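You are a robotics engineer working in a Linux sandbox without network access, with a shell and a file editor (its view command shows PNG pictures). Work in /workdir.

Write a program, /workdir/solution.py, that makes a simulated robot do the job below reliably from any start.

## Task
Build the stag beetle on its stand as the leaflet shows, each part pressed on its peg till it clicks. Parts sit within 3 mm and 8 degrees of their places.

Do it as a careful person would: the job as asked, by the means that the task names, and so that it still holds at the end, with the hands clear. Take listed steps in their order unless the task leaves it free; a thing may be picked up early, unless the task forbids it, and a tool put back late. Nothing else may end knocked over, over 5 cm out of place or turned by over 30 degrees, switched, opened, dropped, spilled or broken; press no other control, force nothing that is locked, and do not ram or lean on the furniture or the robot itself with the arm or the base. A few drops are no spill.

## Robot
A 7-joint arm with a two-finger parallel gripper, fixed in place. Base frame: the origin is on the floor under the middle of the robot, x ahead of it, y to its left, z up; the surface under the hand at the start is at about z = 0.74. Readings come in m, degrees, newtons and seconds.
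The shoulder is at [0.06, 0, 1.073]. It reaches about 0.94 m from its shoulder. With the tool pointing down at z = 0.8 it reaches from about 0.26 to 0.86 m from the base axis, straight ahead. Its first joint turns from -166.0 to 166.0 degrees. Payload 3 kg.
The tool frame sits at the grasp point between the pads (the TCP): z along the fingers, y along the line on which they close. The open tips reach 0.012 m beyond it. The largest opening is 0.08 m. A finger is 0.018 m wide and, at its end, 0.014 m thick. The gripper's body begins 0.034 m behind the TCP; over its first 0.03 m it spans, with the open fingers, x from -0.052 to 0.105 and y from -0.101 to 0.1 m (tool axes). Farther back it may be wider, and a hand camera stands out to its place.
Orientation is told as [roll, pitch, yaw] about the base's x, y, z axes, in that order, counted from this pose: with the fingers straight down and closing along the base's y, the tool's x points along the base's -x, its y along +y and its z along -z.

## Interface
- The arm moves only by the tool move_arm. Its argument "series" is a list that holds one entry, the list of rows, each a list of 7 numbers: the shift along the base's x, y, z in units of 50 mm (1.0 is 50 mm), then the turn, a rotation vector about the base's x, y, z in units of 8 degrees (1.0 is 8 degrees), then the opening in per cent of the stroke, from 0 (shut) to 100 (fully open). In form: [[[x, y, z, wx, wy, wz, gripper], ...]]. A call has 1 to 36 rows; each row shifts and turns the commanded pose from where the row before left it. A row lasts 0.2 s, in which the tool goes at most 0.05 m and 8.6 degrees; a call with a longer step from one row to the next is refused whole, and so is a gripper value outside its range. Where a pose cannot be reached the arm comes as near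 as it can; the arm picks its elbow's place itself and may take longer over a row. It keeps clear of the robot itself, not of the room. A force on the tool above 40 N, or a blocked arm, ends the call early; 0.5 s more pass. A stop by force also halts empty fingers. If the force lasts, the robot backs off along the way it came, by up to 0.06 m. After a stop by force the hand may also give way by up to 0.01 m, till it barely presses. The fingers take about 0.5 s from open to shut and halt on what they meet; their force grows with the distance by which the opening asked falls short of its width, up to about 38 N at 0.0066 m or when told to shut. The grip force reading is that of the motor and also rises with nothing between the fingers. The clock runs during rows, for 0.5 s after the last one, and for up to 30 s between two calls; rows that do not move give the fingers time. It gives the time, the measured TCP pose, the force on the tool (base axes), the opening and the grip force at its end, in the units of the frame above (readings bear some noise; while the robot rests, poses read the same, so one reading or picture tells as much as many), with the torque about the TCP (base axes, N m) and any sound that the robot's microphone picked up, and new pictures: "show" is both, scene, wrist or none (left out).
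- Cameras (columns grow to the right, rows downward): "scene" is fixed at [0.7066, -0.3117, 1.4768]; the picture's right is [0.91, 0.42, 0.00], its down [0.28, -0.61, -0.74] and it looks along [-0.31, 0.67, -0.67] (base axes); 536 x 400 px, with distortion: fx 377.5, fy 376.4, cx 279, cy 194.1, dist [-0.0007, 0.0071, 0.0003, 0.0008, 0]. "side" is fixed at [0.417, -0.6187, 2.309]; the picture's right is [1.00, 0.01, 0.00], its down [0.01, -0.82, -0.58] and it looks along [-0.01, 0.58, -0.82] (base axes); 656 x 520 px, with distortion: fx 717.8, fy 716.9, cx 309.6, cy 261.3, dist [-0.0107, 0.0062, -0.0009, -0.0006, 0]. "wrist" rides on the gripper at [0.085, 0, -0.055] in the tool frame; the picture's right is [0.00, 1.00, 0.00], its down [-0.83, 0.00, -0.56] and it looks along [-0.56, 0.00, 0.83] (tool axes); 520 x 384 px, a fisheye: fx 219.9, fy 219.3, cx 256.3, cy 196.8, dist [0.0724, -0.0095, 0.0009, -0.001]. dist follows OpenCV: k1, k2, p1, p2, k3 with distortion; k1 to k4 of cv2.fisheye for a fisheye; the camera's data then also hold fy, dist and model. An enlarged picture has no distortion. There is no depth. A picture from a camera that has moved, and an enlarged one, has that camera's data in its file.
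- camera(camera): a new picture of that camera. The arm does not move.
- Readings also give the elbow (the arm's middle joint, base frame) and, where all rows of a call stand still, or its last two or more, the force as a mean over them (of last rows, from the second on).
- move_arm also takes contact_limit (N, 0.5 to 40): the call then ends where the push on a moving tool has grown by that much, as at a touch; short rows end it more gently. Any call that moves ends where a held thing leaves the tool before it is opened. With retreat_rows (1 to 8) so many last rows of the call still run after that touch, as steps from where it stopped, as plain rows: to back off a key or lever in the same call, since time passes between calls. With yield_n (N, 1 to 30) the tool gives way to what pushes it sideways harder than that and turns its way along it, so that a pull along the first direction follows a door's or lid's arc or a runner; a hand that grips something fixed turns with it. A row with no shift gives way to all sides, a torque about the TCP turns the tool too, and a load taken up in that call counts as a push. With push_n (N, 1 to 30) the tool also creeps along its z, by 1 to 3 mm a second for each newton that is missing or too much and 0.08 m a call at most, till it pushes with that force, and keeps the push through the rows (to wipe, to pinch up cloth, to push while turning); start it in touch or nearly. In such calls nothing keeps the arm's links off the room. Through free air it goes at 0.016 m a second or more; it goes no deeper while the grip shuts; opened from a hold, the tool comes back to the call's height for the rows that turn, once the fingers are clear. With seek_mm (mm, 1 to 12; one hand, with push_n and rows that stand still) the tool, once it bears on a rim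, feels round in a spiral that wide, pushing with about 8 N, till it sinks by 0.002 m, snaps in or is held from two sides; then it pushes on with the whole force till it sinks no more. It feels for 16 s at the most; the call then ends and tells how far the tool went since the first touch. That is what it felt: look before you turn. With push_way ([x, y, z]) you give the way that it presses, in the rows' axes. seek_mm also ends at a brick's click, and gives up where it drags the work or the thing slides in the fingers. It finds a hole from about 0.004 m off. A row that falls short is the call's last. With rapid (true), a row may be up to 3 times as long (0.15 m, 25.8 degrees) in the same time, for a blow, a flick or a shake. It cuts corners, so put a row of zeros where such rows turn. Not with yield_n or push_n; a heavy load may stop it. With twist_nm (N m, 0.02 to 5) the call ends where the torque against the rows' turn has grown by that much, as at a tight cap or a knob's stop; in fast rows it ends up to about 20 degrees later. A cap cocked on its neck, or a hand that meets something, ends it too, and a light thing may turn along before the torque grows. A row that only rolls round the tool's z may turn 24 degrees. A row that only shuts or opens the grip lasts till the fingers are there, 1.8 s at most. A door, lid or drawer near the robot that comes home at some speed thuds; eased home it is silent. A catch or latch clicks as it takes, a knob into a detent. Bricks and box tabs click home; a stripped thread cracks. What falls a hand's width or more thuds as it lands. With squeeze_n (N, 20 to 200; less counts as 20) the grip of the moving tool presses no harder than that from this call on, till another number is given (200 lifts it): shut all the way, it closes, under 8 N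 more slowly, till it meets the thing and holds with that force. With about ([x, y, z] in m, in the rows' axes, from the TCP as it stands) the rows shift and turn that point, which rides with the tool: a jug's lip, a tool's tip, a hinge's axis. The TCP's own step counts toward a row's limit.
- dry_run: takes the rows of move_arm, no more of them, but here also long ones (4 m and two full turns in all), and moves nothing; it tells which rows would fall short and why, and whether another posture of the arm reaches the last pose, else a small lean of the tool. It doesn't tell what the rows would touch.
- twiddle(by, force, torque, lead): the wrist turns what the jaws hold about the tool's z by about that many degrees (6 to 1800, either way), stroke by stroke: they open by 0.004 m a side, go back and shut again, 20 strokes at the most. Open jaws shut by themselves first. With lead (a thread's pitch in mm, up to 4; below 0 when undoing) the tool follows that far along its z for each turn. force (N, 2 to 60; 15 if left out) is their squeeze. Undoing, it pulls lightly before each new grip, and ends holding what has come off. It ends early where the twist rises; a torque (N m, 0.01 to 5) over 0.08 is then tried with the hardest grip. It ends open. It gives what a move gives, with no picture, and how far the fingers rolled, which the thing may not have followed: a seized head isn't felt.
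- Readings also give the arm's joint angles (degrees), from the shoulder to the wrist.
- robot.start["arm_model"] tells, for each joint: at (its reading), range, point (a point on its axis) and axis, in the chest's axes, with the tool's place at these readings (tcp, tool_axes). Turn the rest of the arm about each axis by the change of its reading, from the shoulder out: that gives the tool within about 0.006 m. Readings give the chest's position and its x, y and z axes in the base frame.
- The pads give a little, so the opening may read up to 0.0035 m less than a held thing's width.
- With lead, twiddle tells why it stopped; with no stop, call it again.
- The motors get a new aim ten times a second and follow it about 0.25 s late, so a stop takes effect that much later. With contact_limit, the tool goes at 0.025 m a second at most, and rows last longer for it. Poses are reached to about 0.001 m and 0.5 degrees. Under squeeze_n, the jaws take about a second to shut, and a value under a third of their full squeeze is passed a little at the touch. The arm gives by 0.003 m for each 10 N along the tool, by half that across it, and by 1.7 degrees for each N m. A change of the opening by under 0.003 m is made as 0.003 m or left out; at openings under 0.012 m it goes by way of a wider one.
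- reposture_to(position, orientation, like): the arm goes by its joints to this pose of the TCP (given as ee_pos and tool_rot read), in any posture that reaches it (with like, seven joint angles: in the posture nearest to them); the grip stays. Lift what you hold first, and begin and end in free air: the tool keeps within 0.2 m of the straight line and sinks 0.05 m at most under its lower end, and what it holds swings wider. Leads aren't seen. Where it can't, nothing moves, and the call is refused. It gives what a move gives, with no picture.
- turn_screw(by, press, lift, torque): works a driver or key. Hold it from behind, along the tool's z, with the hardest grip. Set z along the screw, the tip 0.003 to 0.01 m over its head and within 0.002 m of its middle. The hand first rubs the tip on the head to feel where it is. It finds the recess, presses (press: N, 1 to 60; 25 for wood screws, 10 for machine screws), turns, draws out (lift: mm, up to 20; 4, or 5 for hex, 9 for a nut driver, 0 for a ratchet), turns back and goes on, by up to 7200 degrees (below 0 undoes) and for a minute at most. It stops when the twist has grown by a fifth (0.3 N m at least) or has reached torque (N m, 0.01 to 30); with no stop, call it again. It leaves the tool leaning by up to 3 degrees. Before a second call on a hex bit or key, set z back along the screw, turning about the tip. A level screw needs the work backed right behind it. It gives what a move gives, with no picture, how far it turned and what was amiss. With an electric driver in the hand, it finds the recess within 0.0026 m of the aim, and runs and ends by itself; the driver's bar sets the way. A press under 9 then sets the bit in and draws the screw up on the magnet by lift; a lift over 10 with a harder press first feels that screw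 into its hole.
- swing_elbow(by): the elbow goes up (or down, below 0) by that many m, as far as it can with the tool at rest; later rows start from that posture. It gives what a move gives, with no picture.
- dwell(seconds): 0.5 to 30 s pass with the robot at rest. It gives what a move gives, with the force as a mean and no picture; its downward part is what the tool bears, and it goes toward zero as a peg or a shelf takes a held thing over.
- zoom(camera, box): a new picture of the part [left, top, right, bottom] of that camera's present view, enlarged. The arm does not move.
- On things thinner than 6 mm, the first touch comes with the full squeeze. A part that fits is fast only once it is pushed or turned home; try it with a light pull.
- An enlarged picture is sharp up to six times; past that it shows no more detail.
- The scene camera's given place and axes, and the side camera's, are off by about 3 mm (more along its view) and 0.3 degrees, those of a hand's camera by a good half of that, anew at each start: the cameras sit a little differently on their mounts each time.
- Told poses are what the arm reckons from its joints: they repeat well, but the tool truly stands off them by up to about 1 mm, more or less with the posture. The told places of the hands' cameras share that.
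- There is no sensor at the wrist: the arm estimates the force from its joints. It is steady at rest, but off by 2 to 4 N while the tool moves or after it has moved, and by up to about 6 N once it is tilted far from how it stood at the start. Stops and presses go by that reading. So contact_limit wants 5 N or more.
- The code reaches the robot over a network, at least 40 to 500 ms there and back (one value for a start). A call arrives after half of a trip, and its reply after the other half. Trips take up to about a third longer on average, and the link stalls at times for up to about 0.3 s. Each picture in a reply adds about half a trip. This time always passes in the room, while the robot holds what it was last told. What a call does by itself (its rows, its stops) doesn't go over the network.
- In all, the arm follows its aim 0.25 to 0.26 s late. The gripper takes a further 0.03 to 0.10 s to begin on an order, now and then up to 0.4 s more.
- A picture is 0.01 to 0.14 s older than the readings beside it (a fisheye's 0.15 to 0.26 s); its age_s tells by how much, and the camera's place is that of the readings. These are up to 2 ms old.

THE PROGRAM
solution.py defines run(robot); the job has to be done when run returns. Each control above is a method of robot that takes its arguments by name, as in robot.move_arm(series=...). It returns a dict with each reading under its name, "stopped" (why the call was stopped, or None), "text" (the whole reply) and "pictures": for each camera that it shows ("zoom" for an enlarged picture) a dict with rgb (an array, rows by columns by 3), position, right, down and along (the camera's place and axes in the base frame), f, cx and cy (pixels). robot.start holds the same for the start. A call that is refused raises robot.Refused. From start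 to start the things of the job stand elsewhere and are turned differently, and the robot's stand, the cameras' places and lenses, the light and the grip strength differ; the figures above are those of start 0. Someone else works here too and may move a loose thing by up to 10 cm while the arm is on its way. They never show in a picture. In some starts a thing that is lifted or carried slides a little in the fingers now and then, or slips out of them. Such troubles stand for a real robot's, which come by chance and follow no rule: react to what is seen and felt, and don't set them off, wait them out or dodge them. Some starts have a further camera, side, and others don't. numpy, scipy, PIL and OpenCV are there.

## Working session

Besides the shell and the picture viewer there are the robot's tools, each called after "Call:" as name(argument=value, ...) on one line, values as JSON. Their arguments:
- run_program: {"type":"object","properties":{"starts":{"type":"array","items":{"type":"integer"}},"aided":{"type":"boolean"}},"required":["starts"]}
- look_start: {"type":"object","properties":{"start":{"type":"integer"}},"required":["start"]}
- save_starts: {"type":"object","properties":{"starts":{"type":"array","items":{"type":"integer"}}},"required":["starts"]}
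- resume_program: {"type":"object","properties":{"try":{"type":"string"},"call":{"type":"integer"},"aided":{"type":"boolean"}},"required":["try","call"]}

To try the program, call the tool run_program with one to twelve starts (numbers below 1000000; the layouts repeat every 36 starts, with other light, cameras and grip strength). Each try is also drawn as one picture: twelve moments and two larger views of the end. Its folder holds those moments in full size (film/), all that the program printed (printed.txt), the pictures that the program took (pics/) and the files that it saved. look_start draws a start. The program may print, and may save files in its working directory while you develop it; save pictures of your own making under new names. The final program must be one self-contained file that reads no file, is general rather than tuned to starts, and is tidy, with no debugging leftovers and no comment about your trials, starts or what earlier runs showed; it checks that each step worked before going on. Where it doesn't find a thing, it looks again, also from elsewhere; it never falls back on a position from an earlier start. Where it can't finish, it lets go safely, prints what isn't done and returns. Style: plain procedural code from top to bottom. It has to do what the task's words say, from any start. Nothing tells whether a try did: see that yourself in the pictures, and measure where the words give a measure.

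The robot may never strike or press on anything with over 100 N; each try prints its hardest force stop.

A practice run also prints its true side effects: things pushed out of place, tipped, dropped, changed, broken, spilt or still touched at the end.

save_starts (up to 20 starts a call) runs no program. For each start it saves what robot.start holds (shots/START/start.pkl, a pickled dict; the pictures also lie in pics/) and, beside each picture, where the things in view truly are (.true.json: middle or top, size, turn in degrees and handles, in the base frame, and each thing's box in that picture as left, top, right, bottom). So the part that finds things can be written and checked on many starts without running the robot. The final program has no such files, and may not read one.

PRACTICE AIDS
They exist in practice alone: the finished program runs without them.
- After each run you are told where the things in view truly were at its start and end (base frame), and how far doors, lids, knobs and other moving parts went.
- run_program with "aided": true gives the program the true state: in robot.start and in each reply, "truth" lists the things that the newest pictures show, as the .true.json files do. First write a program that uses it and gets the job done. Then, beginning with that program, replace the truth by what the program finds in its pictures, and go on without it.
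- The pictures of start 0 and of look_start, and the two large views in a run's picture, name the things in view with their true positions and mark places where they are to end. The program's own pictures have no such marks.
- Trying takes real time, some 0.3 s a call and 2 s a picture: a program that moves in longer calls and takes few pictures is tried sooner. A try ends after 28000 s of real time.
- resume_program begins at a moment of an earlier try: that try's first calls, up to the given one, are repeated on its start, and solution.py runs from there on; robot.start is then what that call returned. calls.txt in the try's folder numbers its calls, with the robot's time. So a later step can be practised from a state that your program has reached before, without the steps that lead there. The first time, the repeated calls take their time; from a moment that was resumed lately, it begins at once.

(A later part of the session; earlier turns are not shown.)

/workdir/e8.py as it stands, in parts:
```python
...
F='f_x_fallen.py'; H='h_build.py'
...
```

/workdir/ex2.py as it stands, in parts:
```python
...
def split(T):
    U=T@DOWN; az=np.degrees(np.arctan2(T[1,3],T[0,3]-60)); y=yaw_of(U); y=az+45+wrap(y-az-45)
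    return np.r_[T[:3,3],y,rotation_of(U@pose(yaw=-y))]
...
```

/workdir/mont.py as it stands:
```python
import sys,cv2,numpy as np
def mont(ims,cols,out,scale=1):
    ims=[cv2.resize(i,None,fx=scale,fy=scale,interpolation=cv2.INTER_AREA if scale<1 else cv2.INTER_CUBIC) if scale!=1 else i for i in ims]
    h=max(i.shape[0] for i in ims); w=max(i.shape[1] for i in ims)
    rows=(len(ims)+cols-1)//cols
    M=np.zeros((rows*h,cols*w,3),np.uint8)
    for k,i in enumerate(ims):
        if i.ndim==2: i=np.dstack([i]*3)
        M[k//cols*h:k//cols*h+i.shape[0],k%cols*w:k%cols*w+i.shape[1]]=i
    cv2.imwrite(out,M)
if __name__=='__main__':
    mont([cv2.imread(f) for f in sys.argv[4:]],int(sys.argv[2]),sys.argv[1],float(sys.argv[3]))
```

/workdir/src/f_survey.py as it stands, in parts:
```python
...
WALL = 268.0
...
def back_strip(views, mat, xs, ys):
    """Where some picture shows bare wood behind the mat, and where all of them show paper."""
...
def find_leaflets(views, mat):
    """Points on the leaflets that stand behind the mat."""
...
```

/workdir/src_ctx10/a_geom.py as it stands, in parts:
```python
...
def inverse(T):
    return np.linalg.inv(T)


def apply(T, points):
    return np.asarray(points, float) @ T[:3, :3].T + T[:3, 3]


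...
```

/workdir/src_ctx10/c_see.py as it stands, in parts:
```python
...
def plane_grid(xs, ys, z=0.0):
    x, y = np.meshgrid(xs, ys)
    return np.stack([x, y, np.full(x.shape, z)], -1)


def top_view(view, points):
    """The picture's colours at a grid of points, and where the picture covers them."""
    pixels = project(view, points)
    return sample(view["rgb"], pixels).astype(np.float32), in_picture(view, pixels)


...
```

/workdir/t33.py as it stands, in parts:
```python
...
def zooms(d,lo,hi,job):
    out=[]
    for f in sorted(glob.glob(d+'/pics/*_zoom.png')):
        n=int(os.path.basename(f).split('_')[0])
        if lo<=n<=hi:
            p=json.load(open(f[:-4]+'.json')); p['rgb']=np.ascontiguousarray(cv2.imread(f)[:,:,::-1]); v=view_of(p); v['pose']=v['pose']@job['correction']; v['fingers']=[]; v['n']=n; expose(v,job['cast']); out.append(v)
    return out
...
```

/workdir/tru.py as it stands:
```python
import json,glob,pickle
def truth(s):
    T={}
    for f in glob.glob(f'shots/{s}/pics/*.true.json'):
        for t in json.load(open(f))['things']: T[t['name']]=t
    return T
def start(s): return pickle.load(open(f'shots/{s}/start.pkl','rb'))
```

View /workdir/v/a.png

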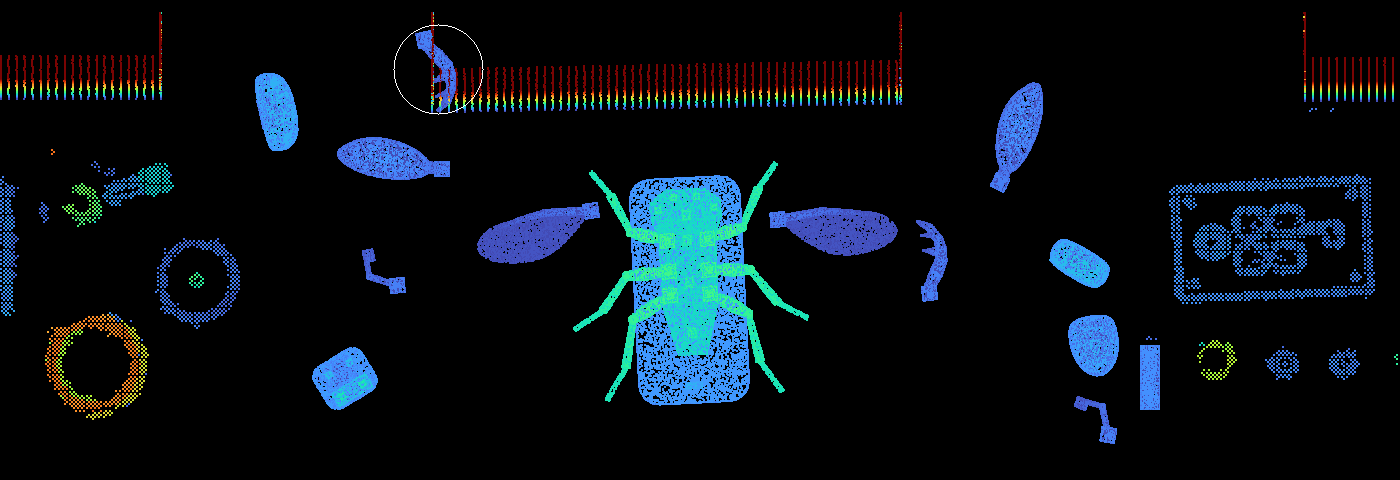

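```bash
cd /workdir && wc -l src/*_*.py && cat build.sh && cat src/f_survey.py
```

```text
    70 src/a_geom.py
   186 src/b_shapes.py
   227 src/c_see.py
   297 src/d_arm.py
   200 src/e_find.py
   181 src/f_survey.py
   157 src/f_x_fallen.py
   306 src/g_plan.py
   576 src/h_build.py
  2200 total
#!/bin/bash
# build.sh final | dev [resume.pkl [extra.py]]
cd /workdir
if [ "$1" = final ]; then cat src/[a-z]*_*.py > solution.py; else cat src/[a-z]*_*.py dev_a.py $3 dev_b.py > solution.py; fi
if [ -n "$2" ]; then sed -i "s|^RESUME = None|RESUME = '/workdir/$2'|" solution.py; fi
python3 -m py_compile solution.py
if [ -n "$LIMIT" ]; then sed -i "s|^LIMIT = 99|LIMIT = $LIMIT|" solution.py; fi


# ---------------------------------------------------------------- getting to know the table

WALL = 268.0


def leaflet(xs, foot):
    """Points on a tent-shaped leaflet whose front foot runs through the (xs, foot) of the mat's frame."""
    heights = np.arange(0, 301, 8)
    front = [(x, y + 0.145 * z, z) for x, y in zip(xs[::2], foot[::2]) for z in heights]
    ends = [(xs[k], y, z) for k in (0, -1) for z in heights for y in np.arange(foot[k] + 0.145 * z, WALL, 8)]
    return np.array(front + ends)


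def begin(robot):
    """The job's state, with a cautious guess of the room that holds until the room is measured."""
    job = {"robot": robot, "mat": find_mat(robot.start["pictures"]), "wall": WALL - 18, "levels": [],
           "correction": np.eye(4), "cast": np.ones(3), "opening": 80.0,
           "poses": {}, "lost": set(), "guesses": {}, "refuted": [], "stand levels": [], "pulled": 0.0,
           "fitted": [], "held": None, "on peg": None, "clicked": False, "misses": 0, "failed": []}
    shape_stand([])
    note(job, robot.start)
    job["aim"] = job["tool"]
    job["lens"] = view_of(robot.start["pictures"]["wrist"])
    job["mount"] = inverse(job["tool"]) @ job["lens"]["pose"]
    xs = np.arange(-800, 801, 8)
    beside = plane_grid(np.r_[-700:-470:20, 480:701:20], np.arange(-160, 200, 20), 200).reshape(-1, 3)
    job["room"] = apply(job["mat"], np.vstack([leaflet(xs, 0 * xs + 155), beside]))
    return job


def overview(job):
    """Pictures from high above all along the table, and of each end from two more places."""
    mat, views, ends = job["mat"], [], []
    side = np.sign(apply(inverse(mat), job["tool"][:3, 3])[0]) or 1
    for x in side * np.array([510, 350, 180, 0, -180, -350, -510]):
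        view = look_at(job, apply(mat, (x, 35, 0)), 235, 400, yaw_of(mat) + 180)
        views += [view] if view else []
        if view and abs(x) > 500:
            ends.append([view])
            for shift in ((0, -75, 0), (-np.sign(x) * 65, 35, 0)):
                if travel(job, pose(*mat[:3, :3] @ shift) @ job["aim"]):
                    ends[-1].append(photograph(job, disc(apply(mat, (1.05 * x, -10, 30)), 175)))
    return views, ends


def colour_cast(views, mat):
    """The mat's hue under this light."""
    grid = apply(mat, plane_grid(np.arange(-410, 411, 5), np.arange(-140, 141, 5)))
    colours = np.vstack([rgb[seen & (rgb.max(-1) < 250)] for rgb, seen in (top_view(view, grid) for view in views)])
    return np.median(colours / (colours.mean(1, keepdims=True) + 1e-6), axis=0)


def calibrate(job):
    """Finds how the camera really sits on the hand, and the table's height, from pictures of the bare stand."""
    stand = job["poses"]["stand"]
    views = [look_at(job, apply(stand, (0, 30, DECK)), 55, 190, yaw_of(stand) + turn, slant)
             for turn, slant in ((160, 32), (90, 0), (90, 38), (20, 32))]
    views = [view for view in views if view]
    if len(views) < 3:
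        return False
    stand = settle(views, "stand", stand, reach=8)

    def setup(x):
        return [({**view, "pose": view["pose"] @ twist(x[:3], x[3:6])}, "stand", stand @ pose(*x[6:]), view["fingers"])
                for view in views]

    x = align(setup, (2, 2, 3, 0.2, 0.2, 0.2, 4, 4, 1, 2), (24, 18, 14, 10, 7, 5, 3, 2, 2))
    if np.mean([edge_share(*item)[0] for item in setup(x)]) < 0.5:
        return False
    job["correction"] = job["correction"] @ twist(x[:3], x[3:6])
    job["poses"]["stand"] = stand @ pose(*x[6:])
    job["mat"][2, 3] = job["poses"]["stand"][2, 3]
    return True


def back_strip(views, mat, xs, ys):
    """Where some picture shows bare wood behind the mat, and where all of them show paper."""
    grid = apply(mat, plane_grid(xs, ys))
    wood = np.zeros(grid.shape[:2], bool)
    paper = ~wood
    for view in views:
        rgb, seen = top_view(view, grid)
        t = tones(rgb, view["white"])
        warm = (t[..., 0] > 0.14) & (t[..., 1] > 0.15)
        wood |= seen & warm
        paper &= ~seen | (~warm & (t[..., 2] > -0.8))
    return wood, paper


def find_wall(job, views):
    """Squares the mat's frame up with the line along which the wood ends."""
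    xs, ys = np.r_[-530:-250:4, 250:530:4], np.arange(220, 300)
    wood = cv2.erode(back_strip(views, job["mat"], xs, ys)[0].astype(np.uint8), np.ones((9, 1)), anchor=(0, 8))
    edge = (wood * ys[:, None]).max(0)
    found = abs(edge - WALL) < 25
    if min(found[xs < 0].sum(), found[xs > 0].sum()) > 15:
        slope, middle = theilslopes(edge[found], xs[found], method="joint")[:2]
        job["mat"] = job["mat"] @ pose(0, middle - WALL, 0, np.degrees(slope))
        job["wall"] = WALL - 2


def find_leaflets(views, mat):
    """Points on the leaflets that stand behind the mat."""
    xs, ys = np.arange(-720, 721, 4), np.arange(163, WALL)
    paper = back_strip(views, mat, xs, ys)[1]
    paper[-1] = True
    foot = ndimage.median_filter(ys[paper.argmax(0)], 3)
    standing = ndimage.binary_closing(foot < WALL - 25, np.ones(9))
    runs = ndimage.label(ndimage.binary_opening(standing, np.ones(22)) | (abs(xs) < 170) | (abs(xs) > 640))[0]
    points = []
    for run, in ndimage.find_objects(runs):
        x, y = xs[run], foot[run]
        slope = np.clip(theilslopes(y, x)[0], -0.07, 0.07) if x[0] < 0 < x[-1] else 0
        x_wider = np.arange(x[0] - 4, x[-1] + 5, 4)
        points.append(leaflet(x_wider, min(np.percentile(y - slope * x, 25), 200) - 3 + slope * x_wider))
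    return apply(mat, np.vstack(points))


def edge_points(view, others, table):
    """The places of the picture's edges, found by matching it with the others height by height."""
    pixels = plane_grid(*(np.arange(0, n, 2) for n in view["rgb"].shape[1::-1]))[..., :2]
    way, eye = rays(view, pixels.reshape(-1, 2)).reshape(*pixels.shape[:2], 3), view["pose"][:3, 3]
    corners, heights = ([0, 0, -1, -1], [0, -1, 0, -1]), np.arange(-8, 190, 2.0)

    def detail(image):
        return image - cv2.blur(image, (5, 5))

    def product(a, b):
        return cv2.blur((a * b).sum(-1), (5, 5))

    own = detail(sample(view["soft"], pixels))
    scores = np.zeros((len(heights), *pixels.shape[:2]), np.float32)
    for score, z in zip(scores, heights):
        plane = eye + way[corners] * ((table + z - eye[2]) / way[corners][:, 2:])
        for other in others:
            warp = cv2.getPerspectiveTransform(np.float32(project(other, plane)), np.float32(pixels[corners] / 2))
            theirs = detail(cv2.warpPerspective(other["soft"], warp, pixels.shape[1::-1]))
            score += 2 * product(own, theirs) / (product(own, own) + product(theirs, theirs) + 0.05) / len(others)
    best, z = scores.max(0), heights[scores.argmax(0)]
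    rival = np.where(abs(heights[:, None, None] - z) > 12, scores, -1).max(0)
    sure = (best > 0.6) & (best > rival + 0.08) & ((own * own).sum(-1) > 0.7 * product(own, own)) & (z > 6)
    return eye + way[sure] * ((table + z[sure] - eye[2]) / way[sure][:, 2])[:, None]


def find_neighbours(job, views):
    """Points on the things that stand beside the mat, filled in down to the table."""
    mat, parts = job["mat"], KDTree(things_as_points(job)[:, :2])
    clouds = [edge_points(view, [v for v in views if v is not view], mat[2, 3]) for view in views]
    points = np.vstack(clouds)
    seen_by = sum(KDTree(cloud).query(points)[0] < 5 for cloud in clouds)
    x, y, _ = apply(inverse(mat), points).T
    points = points[(seen_by > 1) & (abs(x) > 440) & (abs(y) < 170) & (parts.query(points[:, :2])[0] > 7)]
    tops = np.unique((points / 3).round() * 3, axis=0)
    columns = np.vstack([(tops / (3, 3, 9) - (0, 0, drop)).round() * (3, 3, 9) for drop in range(1, 21)])
    return np.vstack([tops, np.unique(columns[columns[:, 2] > mat[2, 3]], axis=0)])


def survey(job):
    """Finds the stand, the parts and what surrounds them. Tells whether the stand is there."""
    views, ends = overview(job)
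    if not views:
        return False
    everything = views + [view for end in ends for view in end[1:]]
    job["cast"] = colour_cast(views, job["mat"])
    for view in everything:
        expose(view, job["cast"])
    job["poses"] = recognise(views, job["mat"], ["stand"], {})
    told = inverse(job["correction"])
    if not job["poses"] or not calibrate(job):
        return False
    for view in everything:
        view["pose"] = view["pose"] @ told @ job["correction"]
    find_wall(job, views)
    for pictures in (views, everything):
        missing = [name for name in ORDER if name not in job["poses"]]
        job["poses"].update(recognise(pictures, job["mat"], missing, job["poses"]))
    job["room"] = np.vstack([find_leaflets(views, job["mat"])]
                            + [find_neighbours(job, end) for end in ends if len(end) > 1])
    return True
```

```bash
cd /workdir; cat t52.py; cat t54.py; cat t53.py; cat dv.py; cat t33.py
```

```text
exec(open('dv.py').read())
for d in sorted(glob.glob('runs/0[34]*_start*'),key=lambda d:int(d.split('start')[1])%36):
    J=sorted(glob.glob(d+'/job*.pkl'),key=lambda f:int(f.split('job')[1][:-4]))
    if not J or int(J[0].split('job')[1][:-4])>45: continue
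    job=pickle.load(open(J[0],'rb')); R=apply(inverse(job['mat']),job['room']); F=R[(abs(R[:,2])<1.5)&(R[:,1]>150)&(abs(R[:,0])<330)]
    l,r=F[:,0].min(),F[:,0].max(); s=int(d.split('start')[1])
    print(s%36,s,round(l),round(r),round(F[F[:,0]<l+20][:,1].min()),round(F[F[:,0]>r-20][:,1].min()),apply(inverse(job['mat']),SHOULDER)[:2].round(),end=' | ')
exec(open('dv.py').read())
job=pickle.load(open(sys.argv[1],'rb')); shape_stand(job['fitted']); name=sys.argv[2]
T=job['poses'][name]; P=obstacles(job,[name]); m=apply(T,middle_of(name)); later=np.vstack([P,beetle_points(job,name)])
U=touches_of(name,T,firm_spots(name,T),yaw_of(job['mat'])); R=[(t,strain(job,T@t['pose'],0,0,P)) for t in U]; R=[r for r in R if np.isfinite(r[1])]
print('touches',[(t['key'][1:],round(t['cost']),round(s)) for t,s in R][:30])
S=slides(job,name,T,P); print(len(S)); n=0
for length,corner,end in S:
    goal=pose(*end)@T; g=lifting_grip(job,name,goal,all_grips(name),P)
    if g:
        st=strain(job,goal@g['pose'],g['width'],g['opening'],P)
        path=[pose(*shift)@T for shift in (end,corner,(corner+end)/2,corner/2)]
        t=best_grip(job,name,T,[r[0] for r in R],P,path); n+=1
        print(round(length),(job['mat'][:3,:3].T@corner).round()[:2],(job['mat'][:3,:3].T@end).round()[:2],round(st),t and t['key'][1:],end=' | ')
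        if n>25: break
im=plan_view(job); c=apply(inverse(job['mat']),m); cv2.circle(im,(int(c[0]+700),int(280-c[1])),45,(255,255,255)); cv2.imwrite('v/a.png',im)
# planner simulation from logged jobs: t53.py jobN.pkl...
src=open('t14.py').read().replace("for s,job in worlds():\n    if len(sys.argv)>1 and str(s) not in sys.argv[1:]: continue","for s in sys.argv[1:]:\n    job=pickle.load(open(s,'rb'))").replace("touches_of(name,TOUCHES[kind_of(name)][:1])","touches_of(name,seat,firm_spots(name,seat)[:1],yaw_of(seat))").replace('''job.update({"on peg":None,"misses":0},failed=[],lost=set(),pulled=0.,fitted=[],held=None); shape_stand([])''','''job.update({"on peg":None,"misses":0}); shape_stand(job["fitted"])''')
exec(src)
import glob,pickle,time,sys,os
for f in sorted(glob.glob('/workdir/src/[a-z]*_*.py')): exec(compile(open(f).read(),f,'exec'))
from mont import mont
import tru
ORIGIN={'right front leg':(-33.6,-32),'right middle leg':(-45.3,24),'right hind leg':(-30.4,48.4),'right feeler':(-12.5,-14.7),'right jaw':(-7.3,-32.5),'right wing':(-56,18),'right wing case':(-49.5,-9.5),'abdomen':(0,5.3),'head':(0,-9.2),'neck shield':(0,0.7),'thorax':(0,-0.9)}
for k,v in list(ORIGIN.items()):
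    if k.startswith('right'): ORIGIN['left'+k[5:]]=(-v[0],v[1])
def true_poses(T):
    out={}
    for t in (T.values() if isinstance(T,dict) else T):
        n=t['name'].replace('beetle ','')
        if n in SHAPES: out[n]=pose(t['centre'][0]*1e3,t['centre'][1]*1e3,t['foot_top_z'][0]*1e3,t['yaw'])@pose(*ORIGIN.get(n,(0,0)))
    return out
def soften(v):
    v['soft']=np.sqrt(cv2.GaussianBlur(v['rgb'].astype(np.float32),(0,0),0.8)+25); return v
def surveys():
    for f in sorted(glob.glob('runs/01[34]_start*/log.pkl')):
        s=int(f.split('start')[1].split('/')[0]); mat,L=pickle.load(open(f,'rb'))
        yield s,mat,[soften(v) for t,v in L if t=='survey'],[soften(v) for t,v in L if t=='stand']
def draw(v,scene,others=None,im=None,col=(255,255,0)):
    im=np.ascontiguousarray(v['rgb'][:,:,::-1]).copy() if im is None else im
    for n,T in scene:
        P,N,_=outline(v,n,T,[o for o in (scene if others is None else others) if o[1] is not T]+v.get('fingers',[]))
        for p in project(v,apply(T,P)): cv2.circle(im,(int(p[0]*16),int(p[1]*16)),10,col,-1,cv2.LINE_AA,4)
    return im
def get_cast(mat,V):
    g=apply(mat,plane_grid(np.arange(-410,411,5),np.arange(-140,141,5)))
    w=np.median(np.vstack([(lambda r,s:(r/r.mean(-1,keepdims=True))[s&(r.max(-1)<250)])(*top_view(v,g)) for v in V]),0)
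    return w/w.mean()
def crop(v,n,T,size=220,others=[],text=''):
    px=project(v,apply(T,SURFACES[n])); c=(px.max(0)+px.min(0))/2; h=max(np.ptp(px,axis=0))/2*1.25; k=size/2/h
    M=np.array([[k,0,size/2-k*c[0]],[0,k,size/2-k*c[1]]]); im=cv2.warpAffine(np.ascontiguousarray(v['rgb'][:,:,::-1]),M,(size,size),flags=cv2.INTER_CUBIC)
    P,N,_=outline(v,n,T,list(others)+v.get('fingers',[]))
    for p in project(v,apply(T,P))*k+M[:,2]: cv2.circle(im,(int(p[0]*16),int(p[1]*16)),12,(255,255,0),-1,cv2.LINE_AA,4)
    cv2.putText(im,text,(2,12),0,.42,(0,0,255)); return im
def calib(views,S):
    def setup(x): return [({**v,'pose':v['pose']@twist(x[:3],x[3:6])},'stand',S@pose(*x[6:]),v['fingers']) for v in views]
    x=align(setup,(2,2,2,.2,.2,.2,4,4,1,2),(14,10,7,5,3,2,2)); return x,[edge_share(*it)[0] for it in setup(x)]
def oldsets(name):
    out=[]
    for f in ('cal7.pkl','cal7b.pkl','cal16.pkl'):
        L,T,x=pickle.load(open(f,'rb')); P=true_poses(T)
        if name not in P: continue
        V=[]
        for l in L:
            if l[0].replace('beetle ','')==name:
                v=view_of(l[1]['pictures']['zoom']); v['pose']=v['pose']@twist(x[:3],x[3:6]); v['fingers']=[]
                if in_picture(v,project(v,apply(P[name],middle_of(name))),60): V.append(v)
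        if V: out.append((V,raised(P[name],x[9]-740)))
    return out
def jobs(pat='runs/016_start*/log.pkl'):
    for f in sorted(glob.glob(pat)):
        job,(V,E)=pickle.load(open(f,'rb'))
        for v in V+[v for e in E for v in e]: soften(v)
        yield int(f.split('start')[1].split('/')[0]),job,V,E
def plan_view(job,extra=(),text=''):
    C=apply(inverse(job['mat']),np.vstack([job['room'],things_as_points(job),*extra])); C=C[np.argsort(C[:,2])]
    im=np.zeros((480,1400,3),np.uint8); col=cv2.applyColorMap((np.clip(C[:,2]/150+.08,0,1)*255).astype(np.uint8)[:,None],cv2.COLORMAP_TURBO)[:,0]
    u=(C[:,0]+700).astype(int); w=(280-C[:,1]).astype(int); m=(u>=0)&(u<1399)&(w>=0)&(w<479)
    for du in (0,1):
        for dv in (0,1): im[w[m]+dv,u[m]+du]=col[m]
    cv2.putText(im,text,(2,14),0,.5,(255,255,255)); return im
shape_stand([])
def load_view(d,v):
    calls=[int(l.split()[0][1:]) for l in open(d+'/trace.txt') if l[0]=='#' and l.split()[1]=='zoom']
    files=sorted(glob.glob(d+'/pics/*_zoom.png'),key=lambda f:int(os.path.basename(f).split('_')[0])); files=files[len(files)-len(calls):]
    v=dict(v); v['rgb']=np.ascontiguousarray(cv2.imread(files[calls.index(v['n'])])[:,:,::-1]); return soften(v)
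def load_fit(d,F,k):
    V,name,T,others,pivot,spread,search,out,fitted=F[k]; shape_stand(fitted)
    return [load_view(d,v) for v in V],name,T,others,pivot,spread,search,out
from dv import *
import json
def zooms(d,lo,hi,job):
    out=[]
    for f in sorted(glob.glob(d+'/pics/*_zoom.png')):
        n=int(os.path.basename(f).split('_')[0])
        if lo<=n<=hi:
            p=json.load(open(f[:-4]+'.json')); p['rgb']=np.ascontiguousarray(cv2.imread(f)[:,:,::-1]); v=view_of(p); v['pose']=v['pose']@job['correction']; v['fingers']=[]; v['n']=n; expose(v,job['cast']); out.append(v)
    return out
if __name__=='__main__':
  ims=[]
  for d,j,at in (('runs/040_start78','job86.pkl',(-388,191)),('runs/040_start79',None,(-272,222))):
    j=j or sorted(glob.glob(d+'/job*.pkl'),key=lambda f:int(f.split('job')[1][:-4]))[0].split('/')[-1]
    job=pickle.load(open(d+'/'+j,'rb')); mat=job['mat']
    V=zooms(d,0,32,job); name='left jaw'
    for v in V:
        p=project(v,apply(mat,(*at,7)))
        if not in_picture(v,p,-20): continue
        c=candidates(v,mat,{name:template(name)})[name]
        res=[]
        for s,T in c:
            T=settle([v],name,T); m=apply(inverse(mat)@T,middle_of(name)); res.append((round(s,2),m[:2].round().tolist(),round(yaw_of(T)),round(agreement(v,name,T),2),round(edge_share(v,name,T)[0],2)))
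        print(d,v['n'],p.round(),v['rgb'].shape,res)
        k=220/120
        M=np.array([[k,0,110-k*p[0]],[0,k,110-k*p[1]]]); im=cv2.warpAffine(np.ascontiguousarray(v['rgb'][:,:,::-1]),M,(220,220),flags=cv2.INTER_CUBIC); cv2.putText(im,f"{d[-2:]} {v['n']}",(2,12),0,.42,(0,0,255)); ims.append(im)
  while len(ims)%5: ims.append(ims[0]*0)
  cv2.imwrite('v/a.png',np.vstack([np.hstack(ims[i:i+5]) for i in range(0,len(ims),5)]))
```

```bash
cd /workdir && cat > t55.py <<'E'
from t33 import *
ims=[]
for d in sys.argv[1:]:
    j=sorted(glob.glob(d+'/job*.pkl'),key=lambda f:int(f.split('job')[1][:-4]))[0]
    job=pickle.load(open(j,'rb')); mat=job['mat']
    V=[v for v in zooms(d,0,40,job)]
    print(d,j,[(v['n'],apply(inverse(mat),v['pose'][:3,3]).round().tolist()) for v in V])
    V=[v for v in V if v['pose'][2,3]-mat[2,3]>330][:11]
    xs, ys = np.arange(-720, 721, 1), np.arange(163, WALL)
    wood,paper=back_strip(V,mat,xs,ys)
    ims.append(np.dstack([paper*255]*3).astype(np.uint8)[::-1])
    for v in V:
        rgb,seen=top_view(v,apply(mat,plane_grid(xs,ys))); ims.append((rgb*seen[...,None])[::-1,:,::-1].astype(np.uint8))
cv2.imwrite('v/a.png',np.vstack(ims))
E
python3 t55.py runs/046_start97
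```

```text
runs/046_start97 runs/046_start97/job30.pkl [(3, [-474.0, -32.0, 391.0]), (5, [-473.0, -108.0, 391.0]), (8, [-408.0, -72.0, 392.0]), (10, [-329.0, -36.0, 392.0]), (13, [-178.0, -37.0, 392.0]), (15, [-18.0, -30.0, 393.0]), (18, [146.0, -20.0, 392.0]), (20, [306.0, -8.0, 392.0]), (23, [513.0, -23.0, 392.0]), (25, [515.0, -98.0, 392.0]), (28, [449.0, -64.0, 392.0]), (31, [90.0, -37.0, 195.0]), (33, [-8.0, -7.0, 224.0]), (36, [-3.0, -122.0, 184.0]), (38, [-102.0, -41.0, 195.0])]
```

View /workdir/v/a.png

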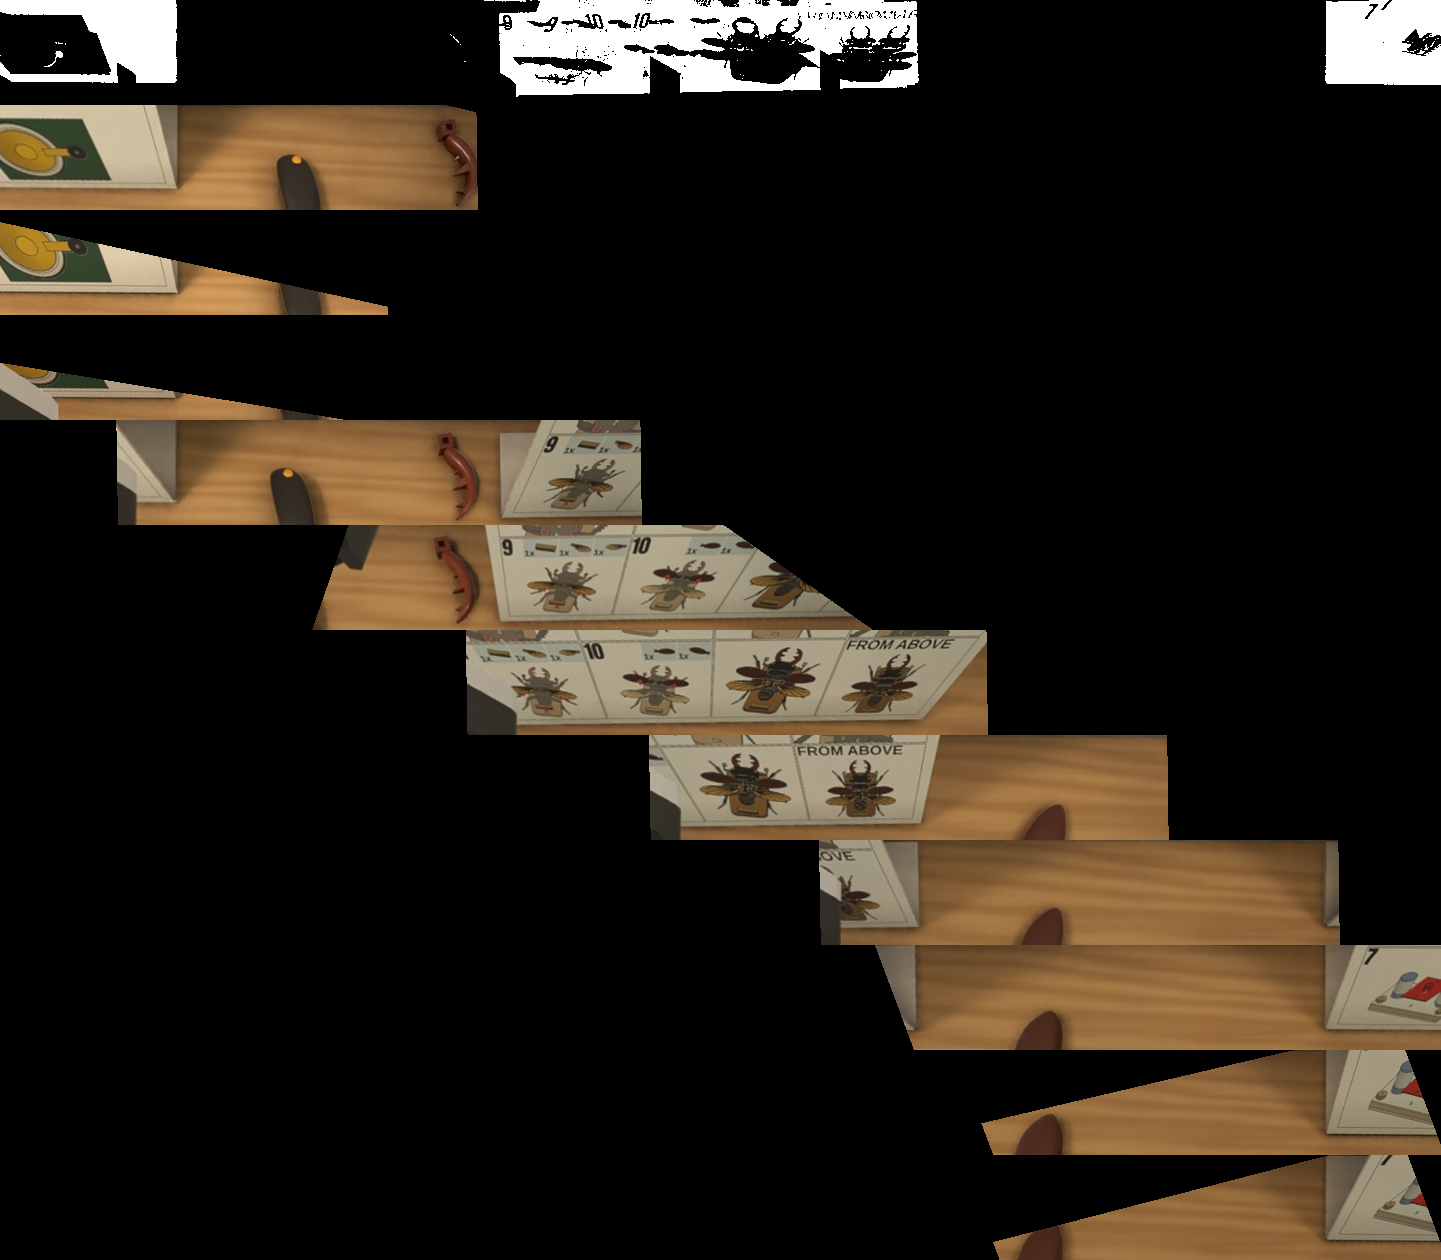

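```bash
cd /workdir && cat > t56.py <<'E'
from t33 import *
def ends(P,mat):
    R=apply(inverse(mat),P); F=R[(abs(R[:,2])<1.5)&(R[:,1]>150)]
    x=np.unique(F[:,0].round()); g=np.where(np.diff(x)>20)[0]
    segs=list(zip(np.r_[x[0],x[g+1]],np.r_[x[g],x[-1]]))
    return [(int(a),int(b),int(F[(F[:,0]>=a-1)&(F[:,0]<=b+1)][:,1].min())) for a,b in segs]
seen=set()
old_strip=back_strip
import dv
for d in sorted(glob.glob('runs/0[34]*_start*'),reverse=True):
    s=int(d.split('start')[1])
    J=sorted(glob.glob(d+'/job*.pkl'),key=lambda f:int(f.split('job')[1][:-4]))
    if not J or int(J[0].split('job')[1][:-4])>45 or s in seen: continue
    job=pickle.load(open(J[0],'rb')); mat=job['mat']
    V=[v for v in zooms(d,0,30,job) if v['pose'][2,3]-mat[2,3]>330]
    if len(V)!=11: continue
    seen.add(s)
    V=[V[i] for i in (0,3,4,5,6,7,8)]
    dv.back_strip=old_strip; a=ends(dv.find_leaflets(V,mat),mat)
    def new(*A):
        w,p=old_strip(*A); return w,ndimage.binary_opening(p,np.ones((4,2)))
    dv.back_strip=new; b=ends(dv.find_leaflets(V,mat),mat)
    print(s%36,s,a if a==b else (a,'->',b),flush=True)
E
python3 t56.py
```

```text
25 97 ([(-724, -540, 181), (-268, 200, 168), (604, 724, 179)], '->', [(-724, -540, 181), (-224, 200, 168), (604, 724, 179)])
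23 95 [(-724, -552, 181), (-196, 232, 163), (592, 724, 179)]
4 40 [(-724, -544, 181), (-292, 172, 162), (600, 724, 181)]
3 39 [(-724, -544, 181), (-236, 192, 174), (604, 724, 182)]
2 38 [(-724, -540, 179), (-212, 212, 174), (608, 724, 179)]
1 37 ([(-724, -548, 179), (-216, 212, 172), (596, 724, 160)], '->', [(-724, -548, 179), (-216, 212, 172), (596, 724, 182)])
35 107 [(-724, -544, 180), (-240, 188, 162), (600, 724, 181)]
34 106 [(-724, -548, 180), (-188, 240, 168), (596, 724, 181)]
33 105 [(-724, -548, 179), (-208, 216, 165), (596, 724, 181)]
32 104 [(-724, -552, 179), (-200, 224, 166), (596, 724, 180)]
26 98 ([(-724, -548, 180), (-228, 200, 180), (596, 724, 182)], '->', [(-724, -552, 180), (-228, 200, 180), (596, 724, 182)])
24 96 ([(-724, -544, 182), (-208, 220, 181), (604, 724, 179)], '->', [(-724, -544, 182), (-208, 216, 181), (604, 724, 179)])
22 94 [(-724, -544, 179), (-232, 196, 182), (600, 724, 180)]
21 93 [(-724, -548, 178), (-220, 208, 170), (596, 724, 181)]
20 92 [(-724, -552, 182), (-212, 216, 164), (592, 724, 181)]
19 91 [(-724, -544, 180), (-216, 212, 163), (600, 724, 181)]
29 101 [(-724, -552, 181), (-208, 216, 160), (596, 724, 182)]
28 100 [(-724, -544, 180), (-208, 220, 171), (600, 724, 181)]
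18 90 [(-724, -544, 179), (-208, 216, 181), (600, 724, 180)]
17 89 [(-724, -548, 179), (-216, 212, 157), (600, 724, 180)]
15 87 [(-724, -544, 179), (-236, 188, 159), (600, 724, 180)]
12 84 [(-724, -540, 181), (-204, 220, 182), (604, 724, 180)]
11 83 [(-724, -540, 180), (-204, 224, 168), (604, 724, 180)]
14 86 [(-724, -540, 180), (-196, 232, 168), (608, 724, 180)]
10 82 ([(-724, -548, 181), (-212, 216, 182), (600, 724, 181)], '->', [(-724, -548, 181), (-212, 212, 182), (600, 724, 181)])
9 81 [(-724, -544, 181), (-208, 216, 181), (600, 724, 181)]
8 80 ([(-724, -548, 180), (-176, 252, 166), (596, 724, 182)], '->', [(-724, -548, 180), (-172, 252, 166), (600, 724, 182)])
7 79 [(-724, -612, 179), (-228, 196, 170), (608, 724, 181)]
6 78 [(-724, -544, 181), (-208, 216, 180), (604, 724, 180)]
5 77 [(-724, -540, 180), (-176, 252, 162), (604, 724, 179)]
4 76 ([(-724, -588, 180), (-292, 172, 161), (600, 724, 180)], '->', [(-724, -608, 180), (-292, 172, 161), (600, 724, 180)])
3 75 [(-724, -540, 181), (-232, 192, 173), (608, 724, 181)]
0 72 ([(-724, -548, 181), (-208, 220, 159), (600, 724, 179)], '->', [(-724, -548, 181), (-208, 216, 159), (600, 724, 180)])
31 67 [(-724, -548, 179), (-212, 212, 180), (600, 724, 180)]
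27 63 ([(-724, -552, 180), (-220, 264, 181), (592, 724, 180)], '->', [(-724, -552, 180), (-220, 208, 181), (592, 724, 180)])
34 70 ([(-724, -544, 181), (-184, 244, 168), (604, 724, 182)], '->', [(-724, -544, 181), (-180, 244, 168), (604, 724, 182)])
30 66 [(-724, -548, 180), (-212, 212, 181), (600, 724, 180)]
16 52 [(-724, -548, 180), (-216, 212, 181), (596, 724, 180)]
13 49 [(-724, -544, 181), (-208, 216, 181), (600, 724, 180)]
2 2 [(-724, -540, 180), (-216, 212, 175), (604, 724, 181)]
1 1 [(-724, -548, 180), (-216, 212, 172), (600, 724, 179)]
4 4 [(-724, -548, 180), (-296, 172, 162), (600, 724, 181)]
3 3 [(-724, -544, 180), (-236, 188, 174), (600, 724, 181)]
```

```bash
cd /workdir && sed -i 's/    for v in V:$/    for v in [V[i] for i in (0,3,4,8)]:/' t55.py && python3 t55.py runs/041_start79 runs/046_start40 >/dev/null
```

```text
(no output)
```

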